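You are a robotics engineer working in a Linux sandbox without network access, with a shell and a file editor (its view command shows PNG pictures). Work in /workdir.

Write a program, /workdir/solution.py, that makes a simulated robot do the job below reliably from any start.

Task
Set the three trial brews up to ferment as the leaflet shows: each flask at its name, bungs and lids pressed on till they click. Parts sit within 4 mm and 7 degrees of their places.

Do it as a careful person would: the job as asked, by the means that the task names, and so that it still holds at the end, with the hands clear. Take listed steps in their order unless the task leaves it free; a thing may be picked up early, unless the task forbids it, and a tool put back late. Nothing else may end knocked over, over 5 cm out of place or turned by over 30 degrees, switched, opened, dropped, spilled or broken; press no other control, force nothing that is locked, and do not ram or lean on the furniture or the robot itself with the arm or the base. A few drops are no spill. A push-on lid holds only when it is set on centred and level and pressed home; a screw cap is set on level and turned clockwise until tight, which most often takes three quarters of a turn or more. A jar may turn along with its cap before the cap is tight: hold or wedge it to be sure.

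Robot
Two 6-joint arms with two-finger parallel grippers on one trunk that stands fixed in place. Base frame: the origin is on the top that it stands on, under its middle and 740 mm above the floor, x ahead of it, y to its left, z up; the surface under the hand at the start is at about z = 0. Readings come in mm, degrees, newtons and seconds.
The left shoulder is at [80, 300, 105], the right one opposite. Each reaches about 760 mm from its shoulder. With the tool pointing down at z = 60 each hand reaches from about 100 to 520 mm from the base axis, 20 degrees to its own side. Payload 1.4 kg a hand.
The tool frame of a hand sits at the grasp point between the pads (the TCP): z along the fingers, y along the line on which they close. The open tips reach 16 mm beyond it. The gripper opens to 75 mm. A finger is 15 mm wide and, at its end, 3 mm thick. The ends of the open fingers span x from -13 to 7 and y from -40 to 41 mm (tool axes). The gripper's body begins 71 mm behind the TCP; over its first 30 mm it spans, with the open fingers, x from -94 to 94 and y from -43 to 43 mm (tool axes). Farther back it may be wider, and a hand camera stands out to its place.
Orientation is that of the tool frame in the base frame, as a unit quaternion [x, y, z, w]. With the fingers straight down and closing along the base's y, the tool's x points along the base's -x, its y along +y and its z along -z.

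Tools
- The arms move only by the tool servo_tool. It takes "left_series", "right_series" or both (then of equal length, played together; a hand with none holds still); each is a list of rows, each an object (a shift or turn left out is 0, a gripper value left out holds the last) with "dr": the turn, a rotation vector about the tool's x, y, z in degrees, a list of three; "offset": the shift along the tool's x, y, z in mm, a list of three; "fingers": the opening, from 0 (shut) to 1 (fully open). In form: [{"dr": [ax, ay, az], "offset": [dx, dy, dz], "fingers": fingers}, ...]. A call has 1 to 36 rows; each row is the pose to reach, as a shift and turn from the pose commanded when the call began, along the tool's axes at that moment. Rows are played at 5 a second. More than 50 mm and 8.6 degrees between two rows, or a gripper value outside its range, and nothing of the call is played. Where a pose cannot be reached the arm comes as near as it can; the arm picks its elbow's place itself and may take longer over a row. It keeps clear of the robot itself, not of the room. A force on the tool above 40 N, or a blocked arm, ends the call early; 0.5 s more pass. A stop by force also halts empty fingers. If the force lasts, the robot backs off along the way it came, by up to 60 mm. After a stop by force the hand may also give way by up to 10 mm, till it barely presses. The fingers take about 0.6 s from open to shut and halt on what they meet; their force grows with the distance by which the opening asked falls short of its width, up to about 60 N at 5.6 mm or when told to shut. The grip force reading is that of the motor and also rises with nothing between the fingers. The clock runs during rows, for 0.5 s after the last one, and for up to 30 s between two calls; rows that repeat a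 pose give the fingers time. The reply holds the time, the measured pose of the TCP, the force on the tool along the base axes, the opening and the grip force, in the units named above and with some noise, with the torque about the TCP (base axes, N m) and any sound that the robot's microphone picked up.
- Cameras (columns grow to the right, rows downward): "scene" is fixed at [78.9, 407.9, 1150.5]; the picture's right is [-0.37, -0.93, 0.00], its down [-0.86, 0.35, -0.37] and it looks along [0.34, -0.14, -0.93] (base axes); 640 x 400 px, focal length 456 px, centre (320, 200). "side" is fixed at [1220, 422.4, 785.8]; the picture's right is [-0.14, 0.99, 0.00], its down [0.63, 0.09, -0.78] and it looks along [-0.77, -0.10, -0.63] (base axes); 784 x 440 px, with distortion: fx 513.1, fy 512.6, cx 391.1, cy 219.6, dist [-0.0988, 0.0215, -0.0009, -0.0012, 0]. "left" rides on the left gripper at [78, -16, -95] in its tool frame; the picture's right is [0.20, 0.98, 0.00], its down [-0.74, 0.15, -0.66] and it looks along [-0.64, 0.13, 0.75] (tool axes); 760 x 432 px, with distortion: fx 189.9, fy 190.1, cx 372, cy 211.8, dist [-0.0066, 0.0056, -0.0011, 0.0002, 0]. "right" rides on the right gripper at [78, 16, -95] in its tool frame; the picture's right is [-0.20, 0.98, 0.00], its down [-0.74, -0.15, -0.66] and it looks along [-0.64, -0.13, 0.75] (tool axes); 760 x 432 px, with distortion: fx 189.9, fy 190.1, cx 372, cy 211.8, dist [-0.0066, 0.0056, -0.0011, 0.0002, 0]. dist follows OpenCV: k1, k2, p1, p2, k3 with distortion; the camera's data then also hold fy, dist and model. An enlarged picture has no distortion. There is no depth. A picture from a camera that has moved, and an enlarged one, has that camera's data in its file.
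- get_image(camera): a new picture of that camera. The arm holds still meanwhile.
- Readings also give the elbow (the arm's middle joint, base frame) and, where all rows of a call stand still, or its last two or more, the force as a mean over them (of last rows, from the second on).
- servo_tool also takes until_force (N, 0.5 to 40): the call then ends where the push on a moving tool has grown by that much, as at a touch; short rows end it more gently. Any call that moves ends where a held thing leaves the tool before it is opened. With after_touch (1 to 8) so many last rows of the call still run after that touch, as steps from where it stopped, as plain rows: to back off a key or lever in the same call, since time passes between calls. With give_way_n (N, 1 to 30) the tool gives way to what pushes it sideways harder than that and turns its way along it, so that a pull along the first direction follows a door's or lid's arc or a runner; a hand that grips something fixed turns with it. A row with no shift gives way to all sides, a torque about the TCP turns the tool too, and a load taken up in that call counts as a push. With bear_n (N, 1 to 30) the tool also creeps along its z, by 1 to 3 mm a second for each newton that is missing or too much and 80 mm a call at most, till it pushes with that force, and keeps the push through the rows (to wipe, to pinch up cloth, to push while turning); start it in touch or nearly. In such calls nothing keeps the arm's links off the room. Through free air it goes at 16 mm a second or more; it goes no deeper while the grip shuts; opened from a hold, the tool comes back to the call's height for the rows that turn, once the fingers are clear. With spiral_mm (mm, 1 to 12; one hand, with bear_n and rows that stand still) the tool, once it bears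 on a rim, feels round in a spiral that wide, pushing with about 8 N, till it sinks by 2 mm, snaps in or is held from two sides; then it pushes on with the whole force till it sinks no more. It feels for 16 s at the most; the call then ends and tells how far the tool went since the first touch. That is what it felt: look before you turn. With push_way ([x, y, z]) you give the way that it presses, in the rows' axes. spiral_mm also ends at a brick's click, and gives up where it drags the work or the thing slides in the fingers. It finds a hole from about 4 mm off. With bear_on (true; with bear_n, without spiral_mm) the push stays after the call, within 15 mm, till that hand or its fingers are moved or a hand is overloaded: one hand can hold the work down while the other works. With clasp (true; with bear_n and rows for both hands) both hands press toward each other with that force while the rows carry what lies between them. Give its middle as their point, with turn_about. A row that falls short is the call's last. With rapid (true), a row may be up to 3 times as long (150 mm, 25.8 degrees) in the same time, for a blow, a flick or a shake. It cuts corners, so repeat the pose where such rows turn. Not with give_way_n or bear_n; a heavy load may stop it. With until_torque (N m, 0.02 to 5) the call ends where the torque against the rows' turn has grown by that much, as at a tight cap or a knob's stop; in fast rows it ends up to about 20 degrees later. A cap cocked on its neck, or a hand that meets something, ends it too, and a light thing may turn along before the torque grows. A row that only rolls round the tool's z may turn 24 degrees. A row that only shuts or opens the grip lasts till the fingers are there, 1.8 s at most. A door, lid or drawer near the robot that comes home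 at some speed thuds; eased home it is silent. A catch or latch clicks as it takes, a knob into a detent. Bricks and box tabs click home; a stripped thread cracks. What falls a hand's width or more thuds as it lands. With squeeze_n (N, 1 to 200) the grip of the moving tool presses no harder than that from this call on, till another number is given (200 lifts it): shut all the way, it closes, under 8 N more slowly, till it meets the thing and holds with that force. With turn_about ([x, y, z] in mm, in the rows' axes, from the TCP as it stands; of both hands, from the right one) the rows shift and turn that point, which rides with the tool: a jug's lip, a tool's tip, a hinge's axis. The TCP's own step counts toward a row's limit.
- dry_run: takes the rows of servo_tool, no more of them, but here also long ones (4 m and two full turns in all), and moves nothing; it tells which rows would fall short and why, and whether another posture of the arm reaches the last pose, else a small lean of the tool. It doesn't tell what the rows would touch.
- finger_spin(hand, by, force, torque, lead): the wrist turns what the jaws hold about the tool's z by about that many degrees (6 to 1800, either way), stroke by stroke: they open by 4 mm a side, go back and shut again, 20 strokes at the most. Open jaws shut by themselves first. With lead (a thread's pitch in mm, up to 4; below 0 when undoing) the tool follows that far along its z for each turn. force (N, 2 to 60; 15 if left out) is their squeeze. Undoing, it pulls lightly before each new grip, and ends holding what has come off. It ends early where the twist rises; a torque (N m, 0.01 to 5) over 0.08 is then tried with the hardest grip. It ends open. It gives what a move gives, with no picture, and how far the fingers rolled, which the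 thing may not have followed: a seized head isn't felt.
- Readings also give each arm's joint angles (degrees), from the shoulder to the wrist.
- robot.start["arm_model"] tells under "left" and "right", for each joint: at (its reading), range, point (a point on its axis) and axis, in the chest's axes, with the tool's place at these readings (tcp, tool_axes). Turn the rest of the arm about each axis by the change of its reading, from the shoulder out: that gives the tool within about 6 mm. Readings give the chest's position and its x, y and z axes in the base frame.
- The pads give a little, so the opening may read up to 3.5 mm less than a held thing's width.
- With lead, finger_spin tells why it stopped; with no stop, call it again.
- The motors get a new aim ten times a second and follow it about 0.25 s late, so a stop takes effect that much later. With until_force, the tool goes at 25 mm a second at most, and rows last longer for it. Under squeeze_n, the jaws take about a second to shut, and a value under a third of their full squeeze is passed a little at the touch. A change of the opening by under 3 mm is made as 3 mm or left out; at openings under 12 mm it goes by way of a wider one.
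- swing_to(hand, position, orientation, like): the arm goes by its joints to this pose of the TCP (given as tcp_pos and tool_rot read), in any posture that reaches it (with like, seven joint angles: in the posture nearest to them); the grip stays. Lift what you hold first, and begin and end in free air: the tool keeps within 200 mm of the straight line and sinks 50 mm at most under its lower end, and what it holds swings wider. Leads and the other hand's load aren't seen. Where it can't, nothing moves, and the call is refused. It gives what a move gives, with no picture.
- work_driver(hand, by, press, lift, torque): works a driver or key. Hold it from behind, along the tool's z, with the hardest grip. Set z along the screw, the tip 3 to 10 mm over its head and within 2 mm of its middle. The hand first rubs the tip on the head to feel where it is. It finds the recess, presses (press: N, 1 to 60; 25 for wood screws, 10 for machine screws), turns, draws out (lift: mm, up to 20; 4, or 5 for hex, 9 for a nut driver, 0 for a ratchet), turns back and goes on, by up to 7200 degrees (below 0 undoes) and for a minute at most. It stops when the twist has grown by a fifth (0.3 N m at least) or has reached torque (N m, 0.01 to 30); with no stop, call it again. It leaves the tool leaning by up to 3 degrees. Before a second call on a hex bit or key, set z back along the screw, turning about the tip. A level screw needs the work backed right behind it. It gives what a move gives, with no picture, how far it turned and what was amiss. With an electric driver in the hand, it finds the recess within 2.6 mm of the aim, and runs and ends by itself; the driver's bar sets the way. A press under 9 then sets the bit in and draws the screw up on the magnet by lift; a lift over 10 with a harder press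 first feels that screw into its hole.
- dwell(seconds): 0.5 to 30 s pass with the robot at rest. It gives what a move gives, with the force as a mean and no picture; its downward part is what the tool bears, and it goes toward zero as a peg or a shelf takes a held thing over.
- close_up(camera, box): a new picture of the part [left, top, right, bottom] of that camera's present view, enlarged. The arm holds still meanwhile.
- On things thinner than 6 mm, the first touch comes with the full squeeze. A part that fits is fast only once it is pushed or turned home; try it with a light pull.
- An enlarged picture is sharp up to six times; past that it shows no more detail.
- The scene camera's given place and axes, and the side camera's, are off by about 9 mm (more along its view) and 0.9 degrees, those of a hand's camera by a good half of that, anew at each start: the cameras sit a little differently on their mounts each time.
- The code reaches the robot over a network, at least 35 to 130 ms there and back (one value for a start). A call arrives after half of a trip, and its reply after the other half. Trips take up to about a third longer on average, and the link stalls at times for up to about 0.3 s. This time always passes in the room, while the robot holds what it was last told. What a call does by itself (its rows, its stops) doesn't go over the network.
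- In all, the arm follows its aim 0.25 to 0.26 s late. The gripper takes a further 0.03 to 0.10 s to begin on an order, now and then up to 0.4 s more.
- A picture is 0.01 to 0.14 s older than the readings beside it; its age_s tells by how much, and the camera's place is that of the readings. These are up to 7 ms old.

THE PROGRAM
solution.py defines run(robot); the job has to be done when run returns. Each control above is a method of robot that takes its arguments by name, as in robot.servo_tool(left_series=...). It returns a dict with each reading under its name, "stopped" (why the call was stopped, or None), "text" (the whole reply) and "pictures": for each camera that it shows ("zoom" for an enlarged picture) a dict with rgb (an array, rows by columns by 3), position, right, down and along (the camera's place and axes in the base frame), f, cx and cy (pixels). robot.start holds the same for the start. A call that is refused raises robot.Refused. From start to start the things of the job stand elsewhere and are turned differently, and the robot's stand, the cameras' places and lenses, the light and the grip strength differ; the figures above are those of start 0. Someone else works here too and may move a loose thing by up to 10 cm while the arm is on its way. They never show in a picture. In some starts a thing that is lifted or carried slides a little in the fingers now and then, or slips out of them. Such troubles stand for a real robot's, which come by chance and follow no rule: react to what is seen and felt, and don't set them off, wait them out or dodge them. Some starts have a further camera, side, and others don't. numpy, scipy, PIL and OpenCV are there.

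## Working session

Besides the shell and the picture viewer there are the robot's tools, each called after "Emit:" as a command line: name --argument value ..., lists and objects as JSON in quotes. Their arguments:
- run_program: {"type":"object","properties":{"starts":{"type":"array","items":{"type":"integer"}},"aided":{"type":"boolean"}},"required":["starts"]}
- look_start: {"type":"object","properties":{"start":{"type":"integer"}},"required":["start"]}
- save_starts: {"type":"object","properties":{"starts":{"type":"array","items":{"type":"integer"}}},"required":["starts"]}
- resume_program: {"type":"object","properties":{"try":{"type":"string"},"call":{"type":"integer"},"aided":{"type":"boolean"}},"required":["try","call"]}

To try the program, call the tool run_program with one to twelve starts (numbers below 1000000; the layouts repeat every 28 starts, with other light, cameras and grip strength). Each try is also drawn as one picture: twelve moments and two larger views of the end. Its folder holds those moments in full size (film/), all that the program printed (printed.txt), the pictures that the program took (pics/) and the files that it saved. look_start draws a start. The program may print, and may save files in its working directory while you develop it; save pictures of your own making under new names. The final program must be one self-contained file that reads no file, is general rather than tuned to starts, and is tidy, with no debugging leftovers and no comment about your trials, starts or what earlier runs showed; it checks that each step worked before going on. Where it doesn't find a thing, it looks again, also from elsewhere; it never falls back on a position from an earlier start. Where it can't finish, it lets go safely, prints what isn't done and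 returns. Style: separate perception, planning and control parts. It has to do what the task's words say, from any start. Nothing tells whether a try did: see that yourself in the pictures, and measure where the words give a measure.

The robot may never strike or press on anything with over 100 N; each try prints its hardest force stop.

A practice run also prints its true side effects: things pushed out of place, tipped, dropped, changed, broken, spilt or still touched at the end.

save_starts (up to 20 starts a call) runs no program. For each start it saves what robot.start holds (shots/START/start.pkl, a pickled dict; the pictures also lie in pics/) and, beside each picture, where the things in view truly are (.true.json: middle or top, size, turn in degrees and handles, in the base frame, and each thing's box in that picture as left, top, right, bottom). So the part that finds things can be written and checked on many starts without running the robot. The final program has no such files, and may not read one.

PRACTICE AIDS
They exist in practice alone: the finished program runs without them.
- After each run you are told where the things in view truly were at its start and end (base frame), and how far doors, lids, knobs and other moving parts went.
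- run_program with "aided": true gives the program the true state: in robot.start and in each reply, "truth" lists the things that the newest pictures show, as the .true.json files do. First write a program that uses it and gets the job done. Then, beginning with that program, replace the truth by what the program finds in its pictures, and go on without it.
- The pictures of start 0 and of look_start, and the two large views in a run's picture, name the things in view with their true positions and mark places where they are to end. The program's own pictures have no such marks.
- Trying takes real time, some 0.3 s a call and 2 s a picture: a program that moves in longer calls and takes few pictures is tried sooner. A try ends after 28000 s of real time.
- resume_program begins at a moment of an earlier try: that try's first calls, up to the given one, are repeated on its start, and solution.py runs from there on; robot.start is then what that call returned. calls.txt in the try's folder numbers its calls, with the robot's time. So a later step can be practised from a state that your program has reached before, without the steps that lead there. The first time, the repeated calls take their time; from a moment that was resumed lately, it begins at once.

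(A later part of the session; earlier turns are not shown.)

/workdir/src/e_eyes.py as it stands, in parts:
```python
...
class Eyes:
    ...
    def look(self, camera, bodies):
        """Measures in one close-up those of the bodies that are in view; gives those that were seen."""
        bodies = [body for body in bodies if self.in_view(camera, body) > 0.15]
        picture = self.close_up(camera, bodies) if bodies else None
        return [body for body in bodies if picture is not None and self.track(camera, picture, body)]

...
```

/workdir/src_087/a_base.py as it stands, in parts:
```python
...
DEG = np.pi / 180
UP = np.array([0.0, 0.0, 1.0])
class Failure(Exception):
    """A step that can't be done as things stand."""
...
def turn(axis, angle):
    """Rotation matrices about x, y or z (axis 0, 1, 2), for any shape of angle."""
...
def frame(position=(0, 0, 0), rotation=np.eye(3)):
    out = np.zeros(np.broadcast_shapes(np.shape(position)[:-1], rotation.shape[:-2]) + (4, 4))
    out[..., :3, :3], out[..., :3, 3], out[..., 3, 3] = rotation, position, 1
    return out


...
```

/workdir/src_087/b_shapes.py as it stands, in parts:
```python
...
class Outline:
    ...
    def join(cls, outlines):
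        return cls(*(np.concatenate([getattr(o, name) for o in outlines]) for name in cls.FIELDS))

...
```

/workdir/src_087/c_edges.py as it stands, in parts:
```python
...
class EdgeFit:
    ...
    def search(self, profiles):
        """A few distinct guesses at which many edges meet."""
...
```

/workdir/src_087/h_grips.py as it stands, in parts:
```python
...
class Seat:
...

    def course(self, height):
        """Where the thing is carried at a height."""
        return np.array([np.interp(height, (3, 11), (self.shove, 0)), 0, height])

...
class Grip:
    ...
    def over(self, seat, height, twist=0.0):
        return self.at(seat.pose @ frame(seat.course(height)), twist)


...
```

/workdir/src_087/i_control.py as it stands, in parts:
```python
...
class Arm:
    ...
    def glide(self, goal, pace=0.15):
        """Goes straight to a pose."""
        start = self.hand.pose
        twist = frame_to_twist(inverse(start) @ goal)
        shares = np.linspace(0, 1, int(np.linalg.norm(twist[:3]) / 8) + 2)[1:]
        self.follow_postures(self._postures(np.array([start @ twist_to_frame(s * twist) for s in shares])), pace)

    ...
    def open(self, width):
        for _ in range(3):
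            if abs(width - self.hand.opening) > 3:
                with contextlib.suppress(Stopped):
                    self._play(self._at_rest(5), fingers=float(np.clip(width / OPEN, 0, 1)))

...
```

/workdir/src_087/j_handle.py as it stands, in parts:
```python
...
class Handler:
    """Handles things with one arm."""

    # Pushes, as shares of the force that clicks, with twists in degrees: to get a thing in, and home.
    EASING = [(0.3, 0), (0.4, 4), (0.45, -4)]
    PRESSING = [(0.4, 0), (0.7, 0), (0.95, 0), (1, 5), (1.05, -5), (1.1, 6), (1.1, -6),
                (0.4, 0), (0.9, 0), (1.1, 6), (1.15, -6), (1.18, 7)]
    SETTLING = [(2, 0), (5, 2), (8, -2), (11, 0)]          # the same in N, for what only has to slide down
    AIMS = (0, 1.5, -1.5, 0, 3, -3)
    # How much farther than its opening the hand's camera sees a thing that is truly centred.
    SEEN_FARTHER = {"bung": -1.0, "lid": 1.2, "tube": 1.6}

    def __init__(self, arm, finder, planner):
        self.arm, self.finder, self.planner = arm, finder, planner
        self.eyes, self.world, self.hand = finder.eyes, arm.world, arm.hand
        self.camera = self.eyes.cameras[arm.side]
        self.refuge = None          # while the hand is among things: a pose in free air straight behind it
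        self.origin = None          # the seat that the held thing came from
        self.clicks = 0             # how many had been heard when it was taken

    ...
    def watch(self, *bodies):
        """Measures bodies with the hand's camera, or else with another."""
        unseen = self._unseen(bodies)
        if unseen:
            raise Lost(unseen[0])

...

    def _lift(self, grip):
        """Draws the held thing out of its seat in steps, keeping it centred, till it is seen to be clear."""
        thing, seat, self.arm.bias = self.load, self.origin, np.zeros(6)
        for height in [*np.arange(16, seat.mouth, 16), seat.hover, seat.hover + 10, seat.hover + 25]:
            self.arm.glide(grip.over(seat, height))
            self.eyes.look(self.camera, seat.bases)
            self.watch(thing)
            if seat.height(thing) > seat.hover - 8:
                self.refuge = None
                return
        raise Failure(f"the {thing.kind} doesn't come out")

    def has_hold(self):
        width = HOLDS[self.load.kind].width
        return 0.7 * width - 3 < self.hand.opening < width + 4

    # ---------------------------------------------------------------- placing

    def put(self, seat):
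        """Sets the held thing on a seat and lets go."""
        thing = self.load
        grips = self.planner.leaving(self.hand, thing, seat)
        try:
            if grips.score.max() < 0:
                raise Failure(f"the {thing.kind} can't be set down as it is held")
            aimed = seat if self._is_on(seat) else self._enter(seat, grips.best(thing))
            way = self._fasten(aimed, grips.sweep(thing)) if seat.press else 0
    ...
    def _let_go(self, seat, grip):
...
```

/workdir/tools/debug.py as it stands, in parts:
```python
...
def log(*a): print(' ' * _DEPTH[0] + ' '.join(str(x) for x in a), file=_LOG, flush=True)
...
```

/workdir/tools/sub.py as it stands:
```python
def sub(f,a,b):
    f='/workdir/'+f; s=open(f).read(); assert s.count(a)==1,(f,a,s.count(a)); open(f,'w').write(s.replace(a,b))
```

View /workdir/runs/090_start255/film.png

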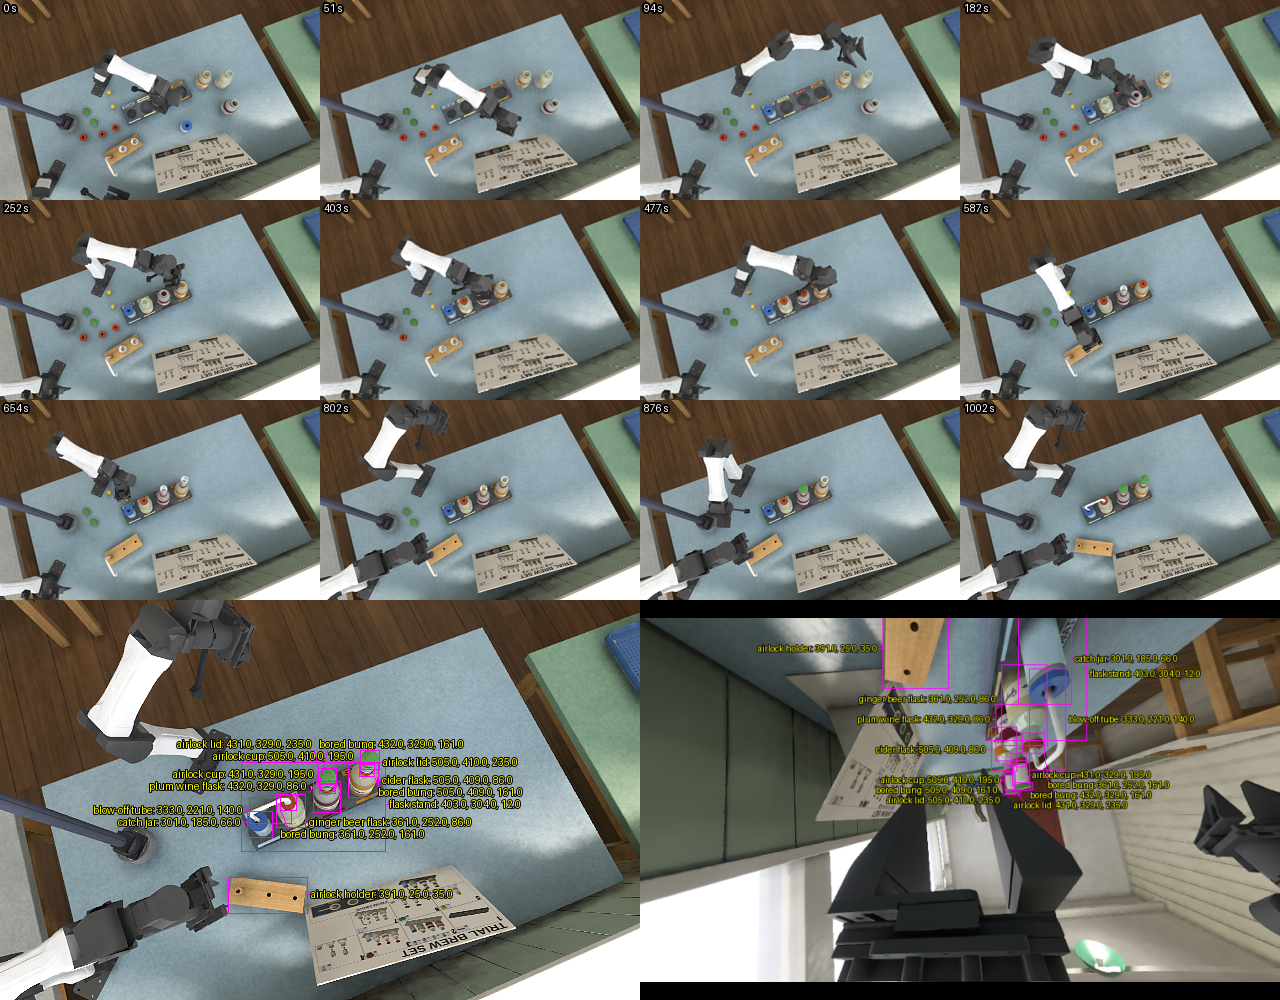

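```bash
cd /workdir && cat > /tmp/s2.py <<'E'
import re,glob,numpy as np
for f in sorted(glob.glob('runs/08[3-7]_*/log.txt')+glob.glob('runs/090_*/log.txt')):
    L=open(f).read().split('\n'); st=0; out=[]; head=''
    for l in L:
        m=re.search(r'\] take ([LR]) tube (\S+)',l)
        if m: st=1; head=m[1]+m[2]; out=[]; hold=[]
        elif st==1 and '] shut' in l: st=2
        elif st==2:
            m=re.search(r'glide miss \[(.*?)\]',l)
            if m: out.append([float(x) for x in m[1].split()])
            m=re.search(r'holder( NO)? \S+ at \[(.*?)\]',l)
            if m: hold.append(('N' if m[1] else '',[float(x) for x in m[2].split()][:2]))
            if re.search(r'\] (put|recover)',l):
                st=0; o=np.array(out)
                if len(o): print(f[5:17],head.ljust(10),'z',' '.join(f'{z:.0f}' for z in o[:,2]).ljust(28),'xy',' '.join(f'{np.hypot(*v[:2]):.0f}' for v in o).ljust(18), 'hold', round(float(np.linalg.norm(np.subtract(hold[-1][1],hold[0][1]))),1) if hold else '', ''.join(h[0] for h in hold))
E
python3 /tmp/s2.py; sed -n 1,58p src/h_grips.py; sed -n 122,200p src/h_grips.py
```

```text
083_start132 Lh-33/p25  z -2 -5 -1 -4 -3               xy 2 1 1 0 0          hold 0.1 
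083_start134 Lh-50/p35  z -3 -1 -3 -3 -4               xy 2 1 0 0 1          hold 0.0 
083_start138 Lh-34/p20  z -3 -2 -3 -3 -2               xy 2 1 1 1 2          hold 0.1 
083_start140 Lh-3/p25   z -3 -5 -5 -4 -9               xy 2 2 0 1 2          hold 0.3 
083_start143 Lh-34/p30  z -3 -1 -2 -2 -4               xy 2 1 1 1 1          hold 0.1 
083_start158 Lh-81/p45  z -4 -3 -1 -1 -2               xy 2 2 1 1 0          hold 0.1 
083_start159 Lh-9/p20   z 0 -1 -2 -3 -4                xy 2 2 2 2 2          hold 0.3 
083_start166 Lh-34/p25  z 1 1 -2 -1 -2                 xy 2 2 3 2 2          hold 0.1 
083_start171 Lh-34/p30  z -1 -2 -2 -3 -4               xy 1 1 1 1 1          hold 0.1 
083_start187 Lh-9/p20   z -3 -4 -1 -3 -3               xy 2 1 2 2 0          hold 0.0 
084_start200 Lh-73/p45  z -2 4 -0 2 -2                 xy 2 1 3 2 1          hold 0.0 
084_start201 Lh-43/p30  z -2 -3 -2 -2 -3               xy 1 1 1 1 1          hold 0.1 
084_start202 Lh-43/p35  z -3 -4 -4 -2 -6               xy 1 1 0 0 1          hold 3.4 NNN
084_start203 Lh-22/p30  z -3 -1 -2 -2 -3               xy 2 1 1 2 1          hold 0.3 
084_start204 Lh-51/p45  z -4 -6 -4 -2 -3               xy 1 1 2 3 3          hold 6.5 
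084_start205 Lh-38/p40  z -4 -3 1 -2 -3                xy 2 2 1 1 1          hold 6.0 
084_start206 Lh-22/p40  z -2 -7 -7 -5 -4               xy 1 1 1 0 2          hold 5.3 
084_start207 Lh-156/p-0 z -5 -2 -6 -6 -4               xy 1 0 1 1 1          hold 0.1 
084_start208 Lh-11/p20  z -0 -3 -3 -3 -5               xy 1 0 1 2 2          hold 0.7 
084_start209 Lh-49/p40  z -6 -4 1 -5 -5                xy 2 2 1 2 1          hold 0.2 
084_start210 Lh-50/p25  z -4 -3 -4 -3 -4               xy 2 1 1 1 0          hold 0.1 
084_start211 Lh-67/p45  z -7 -3 -6 -4 -2               xy 0 1 2 0 0          hold 4.4 NNN
085_start212 Lh-26/p30  z -6 -3 -2 -3 -5               xy 2 1 0 0 1          hold 0.1 
085_start213 Lh-67/p50  z -4 -2 -4 -2 -2               xy 1 1 1 1 1          hold 0.0 
085_start214 Lh-80/p45  z -3 -1 -1 -1 -1               xy 1 1 3 1 0          hold 5.3 
085_start214 Lh-80/p45  z -2 -1 -0 -1 -1               xy 1 0 1 1 1          hold 1.9 
085_start215 Lh-8/p20   z -2 -3 -3 -2 -3               xy 1 2 2 1 2          hold 0.2 
085_start216 Lh-33/p30  z -2 1 -2 -3 -2                xy 1 1 0 2 1          hold 0.0 NNNNN
085_start217 Lh-54/p40  z -4 -6 -8 -11                 xy 3 4 3 5            hold 0.0 NNN
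085_start218 Lh-50/p35  z -1 -2 -1 -1 -2               xy 1 1 1 2 1          hold 0.1 
085_start219 Lh-38/p25  z -4 -4 -8 -3 -4               xy 1 0 0 1 0          hold 3.9 NNNN
085_start220 Lh-23/p35  z -3 -6 -2 -6 -4               xy 0 2 0 1 1          hold 7.6 
085_start221 Lh-34/p35  z -5 -2 -4 -5 -5               xy 2 1 1 2 1          hold 0.3 
085_start222 Lh-34/p20  z -2 0 -1 -4 -3                xy 2 1 1 1 2          hold 0.5 
085_start223 Lh-104/p45 z -2 0 -1 -1 -1                xy 2 1 1 1 1          hold 0.0 
086_start224 Lh-4/p25   z -4 -4 -3 -3 -0               xy 1 0 1 1 2          hold 3.8 
086_start225 Rh-11/p60  z -4 -4 -4 -4 -4               xy 1 1 1 1 1          hold 3.5 N
086_start226 Lh-46/p35  z -4 -3 -5 -4 -2               xy 2 1 2 2 1          hold 1.8 NNN
086_start228 Lh-74/p60  z -3 -4 -4 -4 -5               xy 1 1 1 1 1          hold 0.1 
086_start232 Lh-50/p35  z -5 -6 -6 -3 -3               xy 1 1 1 1 1          hold 6.2 
086_start233 Lh-38/p30  z -3 -3 1 -4 -3                xy 2 1 0 1 1          hold 0.4 
086_start239 Lh-70/p50  z -0 -3 -2 -3 -4               xy 1 0 1 0 0          hold 0.2 
086_start241 Lh-67/p60  z -1 -4 -6 -3 -3               xy 1 0 0 1 1          hold 0.0 
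086_start242 Lh-80/p55  z -4 -4 -3 -2 -2               xy 1 1 1 0 1          hold 0.1 
086_start243 Lh-8/p20   z -1 -0 -1 -3 -3               xy 1 0 1 1 3          hold 0.4 
086_start245 Lh-52/p35  z -3 -4 -4 -4 -4               xy 1 1 1 0 0          hold 0.6 
086_start251 Lh-102/p60 z -3 -3 -3 -1 -0               xy 1 0 1 1 0          hold 0.0 
087_start227 Lh-33/p25  z -2 -1 -1 -4 -3               xy 1 0 1 1 1          hold 0.1 
087_start229 Lh-40/p20  z -2 1 3 -2 -2                 xy 1 2 1 1 0          hold 0.1 
087_start230 Lh-43/p35  z -4 -4 -4 -2 -4               xy 1 1 1 0 0          hold 3.0 
087_start231 Lh-21/p25  z -3 1 -3 -3 -3                xy 2 2 1 1 0          hold 0.1 
087_start234 Lh-21/p30  z -4 -6 -7 -8 -9 -5            xy 2 1 1 0 0 1        hold 5.1 
087_start235 Lh-158/p-0 z -4 -5 -6 -4 -3               xy 2 1 1 2 1          hold 0.1 
087_start236 Lh-12/p25  z -5 -3 -3 -3 -3               xy 2 3 3 1 1          hold 0.1 
087_start237 Lh-49/p35  z -5 -6 -2 -2 -4               xy 0 2 1 2 2          hold 2.2 
087_start238 Lh-50/p25  z -4 -4 -1 -3 -2               xy 2 1 1 1 1          hold 0.1 
087_start240 Lh-24/p25  z -5 -5 -3 -6 -4               xy 2 2 1 1 1          hold 0.3 
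087_start244 Lh-33/p20  z -2 1 -2 -3 -2                xy 3 2 1 1 2          hold 0.1 
087_start246 Lh-49/p30  z -4 -2 -6 -2 -4               xy 1 1 0 0 0          hold 0.3 
090_start252 Lh-5/p25   z -4 -6 -7 -4 -3               xy 1 0 0 1 1          hold 4.0 NNNN
090_start253 Rh-9/p60   z -5 -6 -5 -7 -6               xy 0 1 0 1 1          hold 0.0 NNNN
090_start254 Lh-45/p35  z -4 -4 -4 -2 -1               xy 1 1 1 1 2          hold 0.1 NNNN
090_start255 Lh-34/p25  z -6 -18 -24 -36 -42 -45       xy 2 5 8 12 17 22     hold 7.9 NNNN
090_start256 Lh-72/p35  z 0 -2 -1 -2 -3                xy 1 2 1 1 1          hold 0.1 N
090_start257 Lh-44/p30  z -3 -5 -3 -4 -3               xy 1 1 1 1 1          hold 0.5 
090_start258 Lh-40/p30  z -5 -4 -5 -3 -5               xy 2 1 2 2 2          hold 7.2 
090_start259 Lh-21/p25  z -2 -7 -3 -1 -2               xy 2 1 1 1 1          hold 5.2 
090_start260 Lh-49/p35  z -5 -3 -6 -4 -3               xy 0 0 1 1 1          hold 3.6 
090_start261 Lh-35/p30  z -4 -2 -1 -3 -3               xy 2 1 1 2 1          hold 1.9 NNN
090_start262 Lh-21/p30  z -6 -5 -7 -4 -4               xy 1 1 2 1 1          hold 3.8 
090_start266 Lh-50/p25  z -3 -1 -3 -4 -3               xy 2 0 2 1 0          hold 0.2 
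# ======================================================================================
# PLANNING: where things go, and how they are gripped on the way there
# ======================================================================================

HEADINGS = np.arange(48) * 7.5 * DEG


class Hold:
    """How a round thing is held. Its tools are poses in the thing's axes; those of a row differ only
    by a turn about the thing's axis, so the thing can be taken with one and left with another."""

    def __init__(self, point, depth, pitches, width, squeeze, setbacks=(), weight=0.0):
        """point: the place on the thing that is gripped; depth: how far it lies beyond the TCP; pitches: the
        least and the most lean of the tool in degrees; setbacks: how far a level tool may stay back
        where room or reach are short; squeeze and weight: in N."""
        self.point, self.depth, self.pitches = np.array(point), depth, range(pitches[0], pitches[1] + 1, 5)
        self.width, self.opening, self.squeeze = width, min(width + 26, OPEN), squeeze
        self.setbacks, self.weight = (0, *setbacks), weight

    def tools(self):
        rotations = tool_rotation(HEADINGS, np.array(self.pitches)[:, None] * DEG)
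        return np.concatenate([frame(self.point - rotations[..., 2] * (self.depth + setback * (1 - UP)), rotations)
                               for setback in self.setbacks])

    def drawback(self, tools, eye):
        """What speaks against these tools, with the hand's camera at eye in their axes: a shallow grip."""
        return 0.07 * np.maximum(np.linalg.norm(tools[..., :3, 3] - self.point, axis=-1) - self.depth, 0)

    def tools_like(self, tool):
        return upright((0, 0, 0), HEADINGS)[None] @ tool


class TubeHold(Hold):
    """The tube is held across its level part, where it can't swing round."""

    def tools(self):
        angles = itertools.product((0, 180), self.pitches, range(-75, 76, 5))
        rotations = tool_rotation(*(np.array(list(angles)).T * DEG))
        return frame(self.point - self.depth * rotations[..., 2], rotations)[:, None]

    def drawback(self, tools, eye):
        """Seen from within its own plane, one leg of the tube hides the other."""
        return 2 * np.maximum(1 - np.abs(tools[..., 1, :3] @ eye + tools[..., 1, 3]) / 26, 0)

    def tools_like(self, tool):
        return tool[None, None]


HOLDS = {
    **{name: Hold(143 * UP, 0, (15, 100), 36, 50, setbacks=(5, 10), weight=5.6) for name in BREWS},
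    "water": Hold(108 * UP, 0, (15, 100), 52, 40, setbacks=(6,), weight=2.0),
    "bung": Hold(30.5 * UP, 6, (-40, 75), 38, 45),
    "cup": Hold(62 * UP, 0, (15, 100), 34, 20),
    "float": Hold(28 * UP, 6, (-40, 75), 21, 20, setbacks=(4, 8)),
    "lid": Hold(14.5 * UP, 6, (-40, 75), 42.6, 35),
    "tube": TubeHold((TUBE_SPAN / 2, 0, 161), 4, (-15, 60), 9.6, 35),
}

        hole = apply(inverse(self.pose) @ self.jar.pose, self.jar.shape.height * UP)
        return np.array([np.interp(height, (28, 50), (0, 0.7 * hole[0])), 0, height])


def well_seat(stand, name):
    """The tube hangs straightest with its two vessels as far apart as their wells allow."""
    return Seat(stand, WELLS[name], mouth=STAND_TOP - WELLS[name][2], play=2.0, leeway=0.4,
                shove={"water": 3.0, "ginger": -4.0}.get(name, 0))


def bung_seat(flask):
    return Seat(flask, (0, 0, 139), mouth=16, rest=12, press=28, play=0.5, leeway=0.1)


def cup_seat(bung):
    return Seat(bung, (0, 0, 6), mouth=22, play=0.4, leeway=0.5)


def float_seat(cup):
    return Seat(cup, FLOAT_SEAT, mouth=49, rest=41, leeway=0.6)


def lid_seat(cup):
    return Seat(cup, (0, 0, 76), mouth=8, rest=1, press=21, sure=1.1, play=0.5, leeway=0.2)


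def bench_seat(position):
    return Seat(None, position, play=10, leeway=3)


def holder_seat(holder):
    """From up here a thing can be taken with the hand leaning farther, which makes the arm reach farther."""
    return Seat(holder, (-40, 0, 32), play=10, leeway=2)


def present_seat(thing):
    """Where a thing stands now: on the bench, or as deep in something as its kind goes."""
    if thing.parent is None:
        return bench_seat(thing.local[:3, 3])
    return Seat(thing.parent, thing.local[:3, 3], yaw_of(thing.local), mouth=65 if thing.kind == "tube" else 22,
                leeway=0.4)


class Grip:
    """A pose of the tool in a thing's axes, its heading in the base's, and the shift from there to free air."""

    def __init__(self, thing, tool, heading, away):
        self.thing, self.tool, self.heading, self.away = thing, tool, heading, away

    def at(self, place, twist=0.0):
        """The tool's pose with the thing at some place. How a round thing is turned doesn't count."""
        tool = inverse(self.thing.local) if self.thing.held else self.tool
        turned = 0 if self.thing.kind == "tube" else self.heading + twist - tool_angles(place @ tool)[0]
        return place @ upright((0, 0, 0), turned) @ tool

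    def over(self, seat, height, twist=0.0):
        return self.at(seat.pose @ frame(seat.course(height)), twist)


class GripTable:
    """Grips of one hand on a thing at some pose, scored from 0 to 1; below 0 where they can't be had."""

    LEAST_GAP, LEAST_ROOM = 5.0, 2.5 * DEG

    def __init__(self, world, hand, thing, tools, pose, rise, close=(), push=0.0):
        """rise: how far the thing must go straight up from there; close: what the fingertips may come up
        to; push: the force with which the thing is pressed down."""
        hold, poses = HOLDS[thing.kind], pose @ tools
        heading, pitch, bank = tool_angles(poses)
        self.tools, self.heading, self.pitch = tools, heading, pitch
        self.least_gap, self.least_room = np.array([self.LEAST_GAP, self.LEAST_ROOM]) * (1 - 0.5 * world.daring)
        x, y, _ = pose[:3, 3] - hand.kinematics.base
        standing = Clearance(world, hand, hold.opening, {thing: pose}, (thing, *close), alone=True)
        lifted = Clearance(world, hand, hold.width, {thing: None}, close, alone=True)
        facing = np.abs(wrap(heading - np.arctan2(y, x))) < 135 * DEG
        merit = self._merit(lifted, shifted(poses, (rise + 6) * UP), facing)
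        merit = np.minimum(merit, self._merit(standing, poses, merit >= 0, push))
        plane = turn(2, heading) @ turn(0, bank)
        aways = np.array([-46 * poses[..., :3, 2], plane @ (-5, 0, 45), plane @ (-55, 0, 8)])
```

```bash
cd /workdir && cat src/i_control.py; grep -n "holder\|HOLDER" src/b_shapes.py; grep -n "def tube_shape" -A22 src/b_shapes.py;  grep -n "def holder_shape" -A16 src/b_shapes.py
```

```text
# ======================================================================================
# CONTROL: moving a soft arm exactly
# ======================================================================================

class Stopped(Failure):
    """The robot ended a move early."""


class Arm:
    """Drives one arm. Goals are true poses; the commands lead them by what friction and load take away."""

    ROW_SHIFT, ROW_TURN, ROWS = 50.0, 8.6 * DEG, 36
    MOST_LEAD = 11 * DEG          # a large joint that trails its command by more counts as blocked
    READING_WEIGHTS = 1 / np.array([0.1, 0.1, 0.1, 0.001, 0.001, 0.001]) ** 2

    def __init__(self, link, world, side):
        self.link, self.world, self.side = link, world, side
        self.hand = world.hands[side]
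        self.kinematics = self.hand.kinematics
        self.push = np.zeros(3)          # the force that the tool is to exert
        self.bias = np.zeros(6)          # what the last approaches fell short by
        self.in_step = False             # whether the commanded pose is known exactly
        self._read(link.start)
        self.hand.command, self.hand.home = self.hand.read, self.hand.pose[:3, 3]

    def _read(self, reply):
        """The joint angles are coarse; the tool's pose sharpens them."""
        posture = self.kinematics.from_reading(reply[self.side + "_joint angles"])
        tool, jacobian = self.kinematics.forward(posture), self.kinematics.jacobian(posture)
        turned = Rotation.from_quat(reply[self.side + "_tool_rot"]) * Rotation.from_matrix(tool[:3, :3].T)
        miss = np.r_[reply[self.side + "_tcp_pos"] - tool[:3, 3], turned.as_rotvec()]
        weighted = jacobian.T * self.READING_WEIGHTS
        step = np.linalg.solve(weighted @ jacobian + np.eye(6) / (0.04 * DEG) ** 2, weighted @ miss)
        self.world.set_posture(self.hand, posture + step)
        self.hand.opening, self.grip_force = reply[self.side + "_width"], reply[self.side + "_finger_force"]

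    def synchronise(self):
        """Makes the robot's commanded pose, from which rows are counted, a known one. Needs free air."""
        if not self.in_step:
            self._swing(self._command(self.hand.posture))

    def _swing(self, command):
        tool = self.kinematics.forward(command)
        reply = self.link.call("swing_to", hand=self.side, position=tool[:3, 3].tolist(),
                               orientation=Rotation.from_matrix(tool[:3, :3]).as_quat().tolist(),
                               like=self.kinematics.to_reading(command))
        self._read(reply)
        self.hand.command, self.in_step = command, not reply["stopped"]
        if reply["stopped"]:
            self.hand.command = self.hand.read
            raise Stopped(reply["stopped"])

    def _command(self, posture, way=0.0, push=None):
        """What to command to have a true posture, with the joints moving the given way (-1 to 1)."""
        lag = self.kinematics.lag_for(posture, self.push if push is None else push)
        lag += way * self.kinematics.friction(posture, lag) + self.bias
        command = posture - self.hand.departure(posture - self.hand.errors[0], lag) + lag
        return np.clip(command, self.kinematics.low + 0.3 * DEG, self.kinematics.high - 0.3 * DEG)

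    def _bearable(self, posture):
        """The most force, up or down, with which rows may end: far from its command, the arm counts as blocked."""
        give = np.linalg.norm(self.kinematics.jacobian(posture)[:3] @ self.kinematics.lag_for(posture, UP))
        return 22 / max(give - 4, 1.4)

    def _row_lengths(self, postures):
        """The steps between postures, as shares of the longest row."""
        tools = self.kinematics.forward(postures)
        shifts = np.linalg.norm(np.diff(tools[:, :3, 3], axis=0), axis=1)
        turns = Rotation.from_matrix(tools[:-1, :3, :3].transpose(0, 2, 1) @ tools[1:, :3, :3]).magnitude()
        return np.maximum(shifts / self.ROW_SHIFT, turns / self.ROW_TURN)

    def _play(self, commands, fingers=None, **options):
        path = np.vstack([self.hand.command, commands])
        path = np.concatenate([np.linspace(a, b, int(length / 0.9) + 2)[1:]
                               for (a, b), length in zip(itertools.pairwise(path), self._row_lengths(path))])
        for batch in np.array_split(path, 1 + (len(path) - 1) // self.ROWS):
            twists = [frame_to_twist(inverse(self.kinematics.forward(self.hand.command)) @ tool)
                      for tool in self.kinematics.forward(batch)]
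            rows = [{"offset": twist[:3].tolist(), "dr": np.degrees(twist[3:]).tolist()} for twist in twists]
            if fingers is not None:
                rows = [{**row, "fingers": fingers} for row in rows]
            reply = self.link.call("servo_tool", **{self.side + "_series": rows}, **options)
            self.hand.command = batch[-1]
            self._read(reply)
            if reply["stopped"]:
                self.hand.command, self.bias, self.in_step = self.hand.read, np.zeros(6), False
                raise Stopped(reply["stopped"])
            short = re.search(r"out of reach\D*(\d+)(.*)", reply["text"])
            if short:
                self.hand.command, self.bias, self.in_step = batch[int(short[1]) - 1], np.zeros(6), False
                self.world.berth += 4 * ("meet" in short[2])
                raise Stopped(short[0])

    def _move(self, postures, ways):
        """Goes through true postures: by rows, or in short swings where the load is too much for rows."""
        commands = [self._command(posture, way) for posture, way in zip(postures, ways)]
        if self.push[2] > min(map(self._bearable, postures)):
            for command in commands[::-2][::-1]:
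                self._swing(command)
        else:
            self._play(commands)

    def _postures(self, poses):
        postures = self.hand.posture_for(poses)
        if np.any(self.hand.room(postures) < -2 * DEG):
            raise Failure("the arm can't reach there")
        return postures

    def follow_postures(self, postures, pace):
        """Goes from where the arm is through true postures, easing in and out. pace: share of the longest row."""
        postures = np.vstack([self.hand.posture, postures])
        along = np.r_[0, np.cumsum(self._row_lengths(postures) + 1e-9)]
        count = int(along[-1] / pace) + 5
        steps = np.minimum(np.minimum(np.arange(count) + 1, count - 0.5 - np.arange(count)), 4)
        marks = np.cumsum(steps) * along[-1] / steps.sum()
        rows, before = (np.array([np.interp(at, along, joint) for joint in postures.T]).T
                        for at in (marks, marks - 0.2))
        self._move(rows, np.tanh((rows - before) / (0.15 * DEG)))

    def follow(self, poses, pace):
        self.bias = np.zeros(6)
        self.follow_postures(self._postures(poses), pace)

    def glide(self, goal, pace=0.15):
        """Goes straight to a pose."""
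        start = self.hand.pose
        twist = frame_to_twist(inverse(start) @ goal)
        shares = np.linspace(0, 1, int(np.linalg.norm(twist[:3]) / 8) + 2)[1:]
        self.follow_postures(self._postures(np.array([start @ twist_to_frame(s * twist) for s in shares])), pace)

    def back_off(self, shift, pace):
        """Goes straight by a shift, leaning the tool no more than the joints need."""
        start, postures = self.hand.pose, []
        leaned = frame(start[:3, 3], start[:3, :3] @ turn(1, np.array(sorted(range(-60, 61), key=abs)) * DEG))
        room = self.hand.room(self.hand.posture)
        for distance in np.linspace(0, np.linalg.norm(shift), 30)[1:]:
            choices = self.hand.posture_for(shifted(leaned, distance * unit(shift)))
            postures += list(choices[self.hand.room(choices) > min(room + 0.03 * DEG * distance, 2 * DEG)][:1])
        if not postures:
            raise Failure("the arm can't back off")
        self.follow_postures(postures, pace)

    def come_in(self, goal, start):
        """Backs off and brings every joint up to its goal from one side, so that friction acts as foreseen."""
        end, begin = self._postures(np.array([goal, start]))
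        way = np.where(np.abs(end - begin) > 0.2 * DEG, np.sign(end - begin), 1)
        run = way * np.maximum(np.abs(end - begin), 0.7 * DEG)
        postures = end - run * np.array([1, 1, 0.75, 0.5, 0.3, 0.15, 0.05, 0])[:, None]
        self._move(postures, [np.sign(postures[0] - self.hand.posture)] * 2 + [way] * 6)
        self.bias += 0.6 * np.clip(end - self.hand.posture, -1.5 * DEG, 1.5 * DEG)

    def bear(self, force, posture=None, rows=3):
        """Changes the force with which the tool bears down, while it stays where it is or goes to a posture.

        The force grows over several calls, lest the robot take the arm for blocked.
        """
        self.push = -force * UP
        command = self._command(self.hand.posture if posture is None else posture)
        self.world.shake(self.hand)
        lead_before, lead = self._row_lengths(np.array([self.hand.command, self.hand.read, command]))
        with contextlib.suppress(Stopped):
            for aim in np.linspace(self.hand.command, command, max(int((lead - lead_before) / 0.95), 0) + 2)[1:-1]:
                self._ramp([aim], rows)
        self._ramp([command], rows)

    def press(self, force, goal):
        """Goes to a goal while bearing down. A hard push is eased again before the call ends."""
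        posture = self._postures(goal)
        force = min(force, self.MOST_LEAD / np.abs(self.kinematics.lag_for(posture, UP)[:3]).max())
        steady = self._bearable(posture)
        if force <= steady:
            return self.bear(force, posture)
        if -self.push[2] < steady - 2:
            self.bear(steady, posture)
        self.push = -steady * UP
        hard, eased = self._command(posture, push=-force * UP), self._command(posture)
        self.world.shake(self.hand)
        self._ramp([self.hand.command + hard - eased, hard, hard, eased], 3)

    def _ramp(self, commands, rows):
        ramps = [np.linspace(a, b, rows + 1)[1:] for a, b in itertools.pairwise([self.hand.command, *commands])]
        self._play(np.vstack([*ramps, commands[-1]]))

    def _at_rest(self, rows):
        """Rows that keep the arm where it is, even when the gripper shakes its friction loose."""
        self.bias = np.zeros(6)
        return [self._command(self.hand.posture)] * rows

    def open(self, width):
        for _ in range(3):
            if abs(width - self.hand.opening) > 3:
                with contextlib.suppress(Stopped):
                    self._play(self._at_rest(5), fingers=float(np.clip(width / OPEN, 0, 1)))

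    def shut(self, squeeze):
        for _ in range(3):
            self._play(self._at_rest(10), fingers=0.0, squeeze_n=squeeze)
            if self.grip_force > 0.5 * squeeze:
                return


330:    "holder": Shape([Block((200, 70, 32), "wood"),
```

```bash
cd /workdir && sed -n 322,345p src/b_shapes.py; sed -n 80,140p tools/debug.py; grep -n "^def " src/a_base.py; grep -n "HOLDER\|holder" src/f_find.py src/g_plan.py src/h_grips.py; ls runs/090_start255/ck*
```

```text
    "float": Shape([Lathe([(0, 0, "yellow", ""), (10.5, 0, "yellow", "o|"), (10.5, 29, "yellow", "o"),
                           (0, 30.2, "yellow", "")], step=2.0)],
                   [round_hull([(10.5, 0), (10.5, 30)])]),
    "lid": lid_shape("green"),
    "cup": Shape([Lathe([(0, 0, "white", ""), (3.2, 0, "white", "o|"), (4.8, 3.5, "white", "|"), (4.8, 22, "white", ""),
                         (11, 22, "any", "|"), (17, 28, "white", "o|"), (17, 84, "white", "o"),
                         (14, 84, "white", "o"), (14, 30, "white", "")])],
                 [round_hull([(4.8, 0), (4.8, 22)]), round_hull([(11, 22), (17, 28), (17, 84)])]),
    "holder": Shape([Block((200, 70, 32), "wood"),
                     Lathe([(0, 32, "wood", ""), (11, 32, "wood", "|"), (11, 70, "wood", "o"), (6, 70, "wood", "")],
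                           TUBE_SEAT[:2])],
                    [box_hull((-100, -35, 0), (100, 35, 32)), round_hull([(11, 32), (11, 70)], TUBE_SEAT[:2])]),
    "tube": Shape([Pipe(4.8, TUBE_SPAN, 161, 16.5, 122),
                   Lathe([(0, 96, "white", ""), (3.2, 96, "white", "o|"), (4.8, 100, "white", "|"),
                          (4.8, 116, "white", ""), (8, 116, "white", "o|"), (8, 120, "white", "o"),
                          (4.8, 120, "white", "")], (TUBE_SPAN, 0))],
                  [round_hull([(5, 0), (5, 160)]), box_hull((-5, -5, 154), (TUBE_SPAN + 5, 5, 166)),
                   round_hull([(5, 96), (8, 118), (5, 160)], (TUBE_SPAN, 0))]),
    "leaflet": leaflet_shape(),
}
TINTED_LID = lid_shape("olive")


# ======================================================================================
        log(f'[{SPY.n}]', camera.kind, ', '.join(_LINE), *where, *(['w', b.parent.opening] if b.held else []))
    _LINE.clear()
trace(Eyes, 'look', _looked)
trace(Eyes, 'look_round', lambda s, r, camera, picture: log(f'[{SPY.n}] round', camera.kind, ''.join(b.kind[:2] + ' ' for b in r)))
trace(Eyes, '_find_slid', lambda s, r, *a: (log('slid', r, *_Q[-12:]), _Q.__delitem__(slice(-12, None))))
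trace(Eyes, 'find_fingers', lambda s, r, camera: log('fingers', camera.kind, r))
trace(Eyes, 'sees_float', lambda s, r, *a: log('float seen', r))
trace(Finder, '_fit', lambda s, r, camera, picture, kind, pose, *a: log(f'[{SPY.n}] fit', kind, pose[:2, 3].round(), None if r is None else (round(float(r.quality), 2), r.count)))
trace(Finder, 'search', lambda s, r, *a: log('missing', s.missing()))
trace(Finder, 'strayed', lambda s, r, camera, picture: r and log('strayed', camera.kind, [(b.kind, b.pose[:2, 3].round()) for b in r]))
trace(Finder, 'find_again', lambda s, r, thing, camera: log('again', camera.kind, thing.kind, r, thing.pose[:2, 3]))
def _true(thing): return [(t['name'][-5:], [int(v) for v in t['centre']], int(t['yaw']), t['tilt']) for t in SPY.truth or [] if np.linalg.norm(np.array(t['centre'][:2]) - thing.pose[:2, 3]) < 45]
_put = Handler.put
def put(self, seat):
    _SEAT[0] = seat; thing = self.load
    try: return _put(self, seat)
    finally:
        _SEAT[0] = None
        if SPY.truth: log('true', _true(thing))
Handler.put = put
trace(Planner, 'leaving', lambda s, r, hand, thing, seat: thing.held and log('leaving', round(r.score.max(), 2), _name(r.best(thing))))
trace(Job, 'choose', lambda s, r, *a: log('chose', r[0], round(r[1].score, 2), r[1].thing.pose[:2, 3]))
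for _n in ('park', 'take', 'put', '_lower', '_fasten', '_wring', '_let_go', 'confirm'): trace(Handler, _n)
for _n in ('survey', 'place', 'recover', 'find'): trace(Job, _n)
class _P(pickle.Pickler):
    def persistent_id(s, o):
        if o is SPY: return 'robot'
        for k, v in SHAPES.items():
            if o is v: return 'shape:' + k
        if isinstance(o, type) and globals().get(o.__name__) is o: return 'class:' + o.__name__
        if isinstance(o, np.ndarray) and o.ndim == 3 and o.shape[0] > 100: return 'none'
class _U(pickle.Unpickler):
    def persistent_load(s, p): return SPY if p == 'robot' else None if p == 'none' else SHAPES[p[6:]] if p[:6] == 'shape:' else globals()[p[6:]]
_JOB = []
def _save(self, r, *a):
    with open(f'ck_{SPY.n}.pkl', 'wb') as f: _P(f).dump(self)
    log(f'== checkpoint {SPY.n} placed {len(self.placed)} real {time.time() - _T0:.0f} wait {SPY.wait:.0f}'); _JOB[:] = [self]
    if STOP is not None and len(self.placed) >= STOP: Job.leave = lambda s: None; raise SystemExit
_KIND = {'flask stand':'stand','cider flask':'cider','plum wine flask':'plum','ginger beer flask':'ginger','catch jar':'water','airlock cup':'cup','airlock float':'float','bored bung':'bung','airlock lid':'lid','airlock holder':'holder','blow-off tube':'tube','leaflet':'leaflet'}
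def _surveyed(self, r):
    T = SPY.get_image(camera='scene').get('truth') or []; out = []
    for t in T + [t for t in SPY.start.get('truth') or [] if t['name'] not in [u['name'] for u in T]]:
        k = _KIND[t['name']]; B = self.world.all(k)
        if not B: continue
        e = [apply(b.pose, b.shape.middle)[:2] - t['centre'][:2] for b in B]; i = np.argmin(np.linalg.norm(e, axis=1))
        out.append((k, e[i], (np.degrees(yaw_of(B[i].pose)) - t['yaw'] + 90) % 180 - 90))
    if out:
        m = np.median([e for _, e, _ in out], axis=0); print('survey', SPY.n, 'shift', m.round(), [(k, (e - m).round().tolist(), round(y)) for k, e, y in out if np.linalg.norm(e - m) > 12 or k == 'leaflet'])
trace(Job, 'survey', _surveyed); trace(Job, 'survey', _save); trace(Job, 'place', _save)
def _verdict():
    T = SPY.get_image(camera='scene')['truth']; of = lambda n: [t for t in T if n in t['name']]
    st = of('stand')[0]; S = inverse(upright((*st['centre'][:2], 0), st['yaw'] * DEG)); out = []
    def rel(t, x, z): return ','.join(f'{v:.0f}' for v in apply(S, t['centre']) - (x, 6, z)).replace('-0', '0') + (f'/t{t["tilt"]}' if t['tilt'] else '')
    for v, n, z in (('cider', 'cider', 85.5), ('plum', 'plum', 85.5), ('ginger', 'ginger', 85.5), ('water', 'jar', 65.5)):
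        x = WELLS[v][0]; out.append(v[:2].upper() + ' ' + ' '.join(rel(t, x, z) for t in of(n)))
        for k, z in (('bung', 161), ('cup', 195), ('float', 203), ('lid', 235)):
            out += [k[0] + rel(t, x, z) for t in of(k) if np.hypot(*(apply(S, t['centre'])[:2] - (x, 6))) < 20]
    return ' '.join(out) + ' TUBE ' + ' '.join(rel(t, 108.7, 142) for t in of('tube'))
_run = run
def run(robot):
    global SPY
51:def unit(v):
55:def wrap(angle):
59:def turn(axis, angle):
71:def frame(position=(0, 0, 0), rotation=np.eye(3)):
77:def upright(position, yaw=0.0):
81:def inverse(pose):
85:def apply(pose, points):
89:def shifted(pose, shift):
93:def twist_to_frame(twist):
97:def frame_to_twist(pose):
101:def yaw_of(pose):
105:def tilt_of(pose):
109:def cross_matrix(v):
113:def adjoint(pose):
128:def tool_rotation(heading, pitch, bank=0.0):
133:def tool_angles(tool):
src/f_find.py:26:    "holder": Marks("wood", [rim(92, 28, 24), rim(60, 28, 10)], [rim(118, 52, 16)], oblong=True),
src/f_find.py:133:    COUNTS = {"stand": 1, "holder": 1, "bung": 3, "lid": 2, "float": 2, "water": 1, "leaflet": 1,
src/f_find.py:143:    def doubt_holder(self):
src/f_find.py:144:        """If what stands in the holder wasn't found, the holder may have been mistaken: it is forgotten."""
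src/f_find.py:146:            self.world.things = [thing for thing in self.world.things if thing.root.kind != "holder"]
src/f_find.py:162:        if self.world.all("holder"):
src/f_find.py:163:            self._search_holder(camera, self.world.one("holder"))
src/f_find.py:252:    def _search_holder(self, camera, holder):
src/f_find.py:259:            corners = np.concatenate([apply(holder.pose @ guess, SHAPES[kind].corners) for guess in guesses])
src/f_find.py:260:            picture = self.eyes.close_up(camera, [holder], corners)
src/f_find.py:263:            fits = [self._fit(camera, picture, kind, holder.pose @ guess, spread(2.5, (1.5, 1.5, 12)))
src/f_find.py:267:                local = upright(guesses[0][:3, 3], yaw_of(inverse(holder.pose) @ camera.pose @ best.pose))
src/f_find.py:268:                thing = self.world.add(Body(kind, local, holder), spread((0.7, 0.7, 0.5), (1, 1, 5)))
src/h_grips.py:152:def holder_seat(holder):
src/h_grips.py:154:    return Seat(holder, (-40, 0, 32), play=10, leeway=2)
src/h_grips.py:312:            raised = [holder_seat(self.world.one("holder"))] * (thing.kind in ("float", "lid") and not thing.parent)
runs/090_start255/ck_149.pkl
runs/090_start255/ck_215.pkl
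runs/090_start255/ck_269.pkl
runs/090_start255/ck_323.pkl
runs/090_start255/ck_384.pkl
runs/090_start255/ck_459.pkl
runs/090_start255/ck_46.pkl
runs/090_start255/ck_501.pkl
runs/090_start255/ck_545.pkl
runs/090_start255/ck_595.pkl
runs/090_start255/ck_634.pkl
runs/090_start255/ck_670.pkl
runs/090_start255/ck_713.pkl
runs/090_start255/ck_755.pkl
runs/090_start255/ck_826.pkl
runs/090_start255/ck_88.pkl
```

```bash
cd /workdir && cp -r src src_090 && sed -n 89,100p src/a_base.py && python3 - <<'E'
exec(open('tools/sub.py').read())
sub('src/j_handle.py','''    def _lift(self, grip):
        """Draws the held thing out of its seat in steps, keeping it centred, till it is seen to be clear."""
        thing, seat, self.arm.bias = self.load, self.origin, np.zeros(6)
        for height in [*np.arange(16, seat.mouth, 16), seat.hover, seat.hover + 10, seat.hover + 25]:
            self.arm.glide(grip.over(seat, height))
            self.eyes.look(self.camera, seat.bases)
            self.watch(thing)
            if seat.height(thing) > seat.hover - 8:
                self.refuge = None
                return
        raise Failure(f"the {thing.kind} doesn't come out")
''','''    def _lift(self, grip):
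        """Takes the held thing out of its seat. Where it wedges, it is set back and drawn at another lean."""
        thing, seat = self.load, self.origin
        for lean in self.LEANS:
            if self._draw_out(seat.leaned(np.array(lean) * DEG), grip):
                self.refuge = None
                return
            self.arm.glide(grip.over(seat, 0))
            for camera in (self.camera, *self.eyes.fixed):
                self.eyes.look(camera, [*seat.bases, thing])
        self._let_go(seat, grip)
        raise Failure(f"the {thing.kind} wedges")

    def _draw_out(self, seat, grip):
        """Goes up in steps, keeping the thing centred, till it is seen to be clear; tells whether it came freely."""
        thing, self.arm.bias = self.load, np.zeros(6)
        for height in [*np.arange(16, seat.mouth, 16), seat.hover, seat.hover + 10, seat.hover + 25]:
            self.arm.glide(grip.over(seat, height))
            self.eyes.look(self.camera, seat.bases)
            self.watch(thing)
            if seat.height(thing) > seat.hover - 8:
                return True
            if thing.kind == "tube" and seat.height(thing) < min(height - 10, seat.mouth):
                return False          # the arm sags, so the holder comes up with the tube
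        raise Failure(f"the {thing.kind} doesn't come out")
''')
sub('src/j_handle.py','''    AIMS = (0, 1.5, -1.5, 0, 3, -3)
''','''    AIMS = (0, 1.5, -1.5, 0, 3, -3)
    # Degrees about the holder's x and y. Leaning towards its middle, a tube comes free if the holder tips up with it.
    LEANS = [(0, 0), (0, -2), (1.5, -2), (-1.5, -2), (0, -3.5)]
''')
sub('src/h_grips.py','''    def course(self, height):
        """Where the thing is carried at a height."""
''','''    def leaned(self, angles):
        """The same seat, tipped round the middle of its depth by angles about the x and y of its base."""
        seat, pivot = copy.copy(self), self.local[:3, 3] + self.mouth / 2 * UP
        seat.local = frame(pivot, turn(0, angles[0]) @ turn(1, angles[1])) @ frame(-pivot) @ self.local
        return seat

    def course(self, height):
        """Where the thing is carried at a height."""
''')
E
sed -n 140,175p tools/debug.py; sed -i "s/for _n in ('park', 'take', 'put', '_lower',/for _n in ('park', 'take', 'put', '_draw_out', '_lower',/" tools/debug.py; tools/build.sh None /workdir/runs/090_start255/ck_755.pkl
```

```text
def shifted(pose, shift):
    return frame(pose[..., :3, 3] + shift, pose[..., :3, :3])


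def twist_to_frame(twist):
    return frame(twist[:3], cv2.Rodrigues(np.array(twist[3:], float))[0])


def frame_to_twist(pose):
    return np.r_[pose[:3, 3], Rotation.from_matrix(pose[:3, :3]).as_rotvec()]


    global SPY
    SPY = Spy(robot)
    try:
        if RESUME:
            SPY.n = int(RESUME.split('_')[-1][:-4]); job = _U(open(RESUME, 'rb')).load()
            for H in job.handlers.values(): H.clicks = job.link.clicks; job.planner.__dict__.update(whim=0., rng=np.random.default_rng(0))
            (EXTRA or Job.work)(job); job.leave()
        else: _run(SPY)
    except SystemExit: pass
    except Exception: log(''.join(l for l in traceback.format_exc().splitlines(True) if ', in g' not in l and '^^' not in l and 'r = f(' not in l)); print(traceback.format_exc().strip().split('\n')[-1])
    if SPY.truth:
        try: print(_verdict())
        except Exception as e: print('no verdict', repr(e))
    if _JOB and _JOB[0].placed:
        J = _JOB[0]; print('own', ' '.join(f"{n[:2]} {','.join(f'{v:.1f}' for v in (J.placed[n, n].local[:2, 3] - WELLS[n][:2]))}" for n in VESSELS if (n, n) in J.placed))
    pickle.dump(_MOVES, open('moves.pkl', 'wb'))
    print(f'placed {len(_JOB[0].placed) if _JOB else 0} calls {SPY.n} sim {SPY.t:.0f} real {time.time() - _T0:.0f} wait {SPY.wait:.0f}', _NOTES[:8])
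```

Emit:
resume_program --try "090_start255" --call 755

```text
start 255: the program ran to its end; ended at 1054 s after 132 calls; force stops 0; side effects: none; picture: runs/091_start255/film.png
truly, at the start (base frame, mm): flask stand middle [403.0, 304.0, 12.0], turned -132.0 degrees; cider flask middle [598.0, 512.0, 78.0], turned -131.0 degrees; plum wine flask middle [778.0, 423.0, 78.0], turned -121.0 degrees; ginger beer flask middle [702.0, 560.0, 78.0], turned -157.0 degrees; catch jar middle [603.0, 233.0, 58.0], turned -141.0 degrees; airlock cup middle [389.0, 55.0, 52.0], turned -125.0 degrees; airlock float middle [188.0, 180.0, 15.0], turned -149.0 degrees; airlock cup middle [349.0, -3.0, 52.0], turned -125.0 degrees; airlock float middle [131.0, 245.0, 15.0], turned -123.0 degrees; blow-off tube middle [345.0, -91.0, 88.0], turned 145.0 degrees; bored bung middle [255.0, 80.0, 14.0], turned -149.0 degrees; bored bung middle [205.0, 19.0, 14.0], turned -136.0 degrees; bored bung middle [118.0, -38.0, 14.0], turned -137.0 degrees; airlock lid middle [58.0, 96.0, 6.0], turned -126.0 degrees; airlock lid middle [126.0, 59.0, 6.0], turned -144.0 degrees; airlock holder middle [346.0, -7.0, 35.0], turned -125.0 degrees
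truly, at the end (base frame, mm): flask stand middle [403.0, 304.0, 12.0], turned -132.0 degrees; cider flask middle [505.0, 409.0, 86.0], turned -128.0 degrees; plum wine flask middle [432.0, 329.0, 86.0], turned -144.0 degrees; ginger beer flask middle [361.0, 252.0, 86.0], turned 166.0 degrees; catch jar middle [301.0, 185.0, 66.0], turned -157.0 degrees; airlock cup middle [505.0, 410.0, 195.0], turned -75.0 degrees; airlock float middle [433.0, 328.0, 203.0], turned -90.0 degrees; airlock cup middle [431.0, 329.0, 195.0], turned 1.0 degrees; airlock float middle [506.0, 411.0, 203.0], turned -130.0 degrees; blow-off tube middle [333.0, 221.0, 140.0], turned -133.0 degrees; bored bung middle [361.0, 252.0, 161.0], turned -104.0 degrees; bored bung middle [432.0, 329.0, 161.0], turned -54.0 degrees; bored bung middle [505.0, 409.0, 161.0], turned -38.0 degrees; airlock lid middle [505.0, 410.0, 235.0], turned 56.0 degrees; airlock lid middle [431.0, 329.0, 235.0], turned -94.0 degrees; airlock holder middle [353.0, 27.0, 35.0], turned -131.0 degrees
own ci 0.0,-1.0 pl 0.5,0.4 gi -1.2,1.5 wa 1.8,-0.9
placed 14 calls 887 sim 1054 real 1126 wait 225 ['821 take: the tube wedges']
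```

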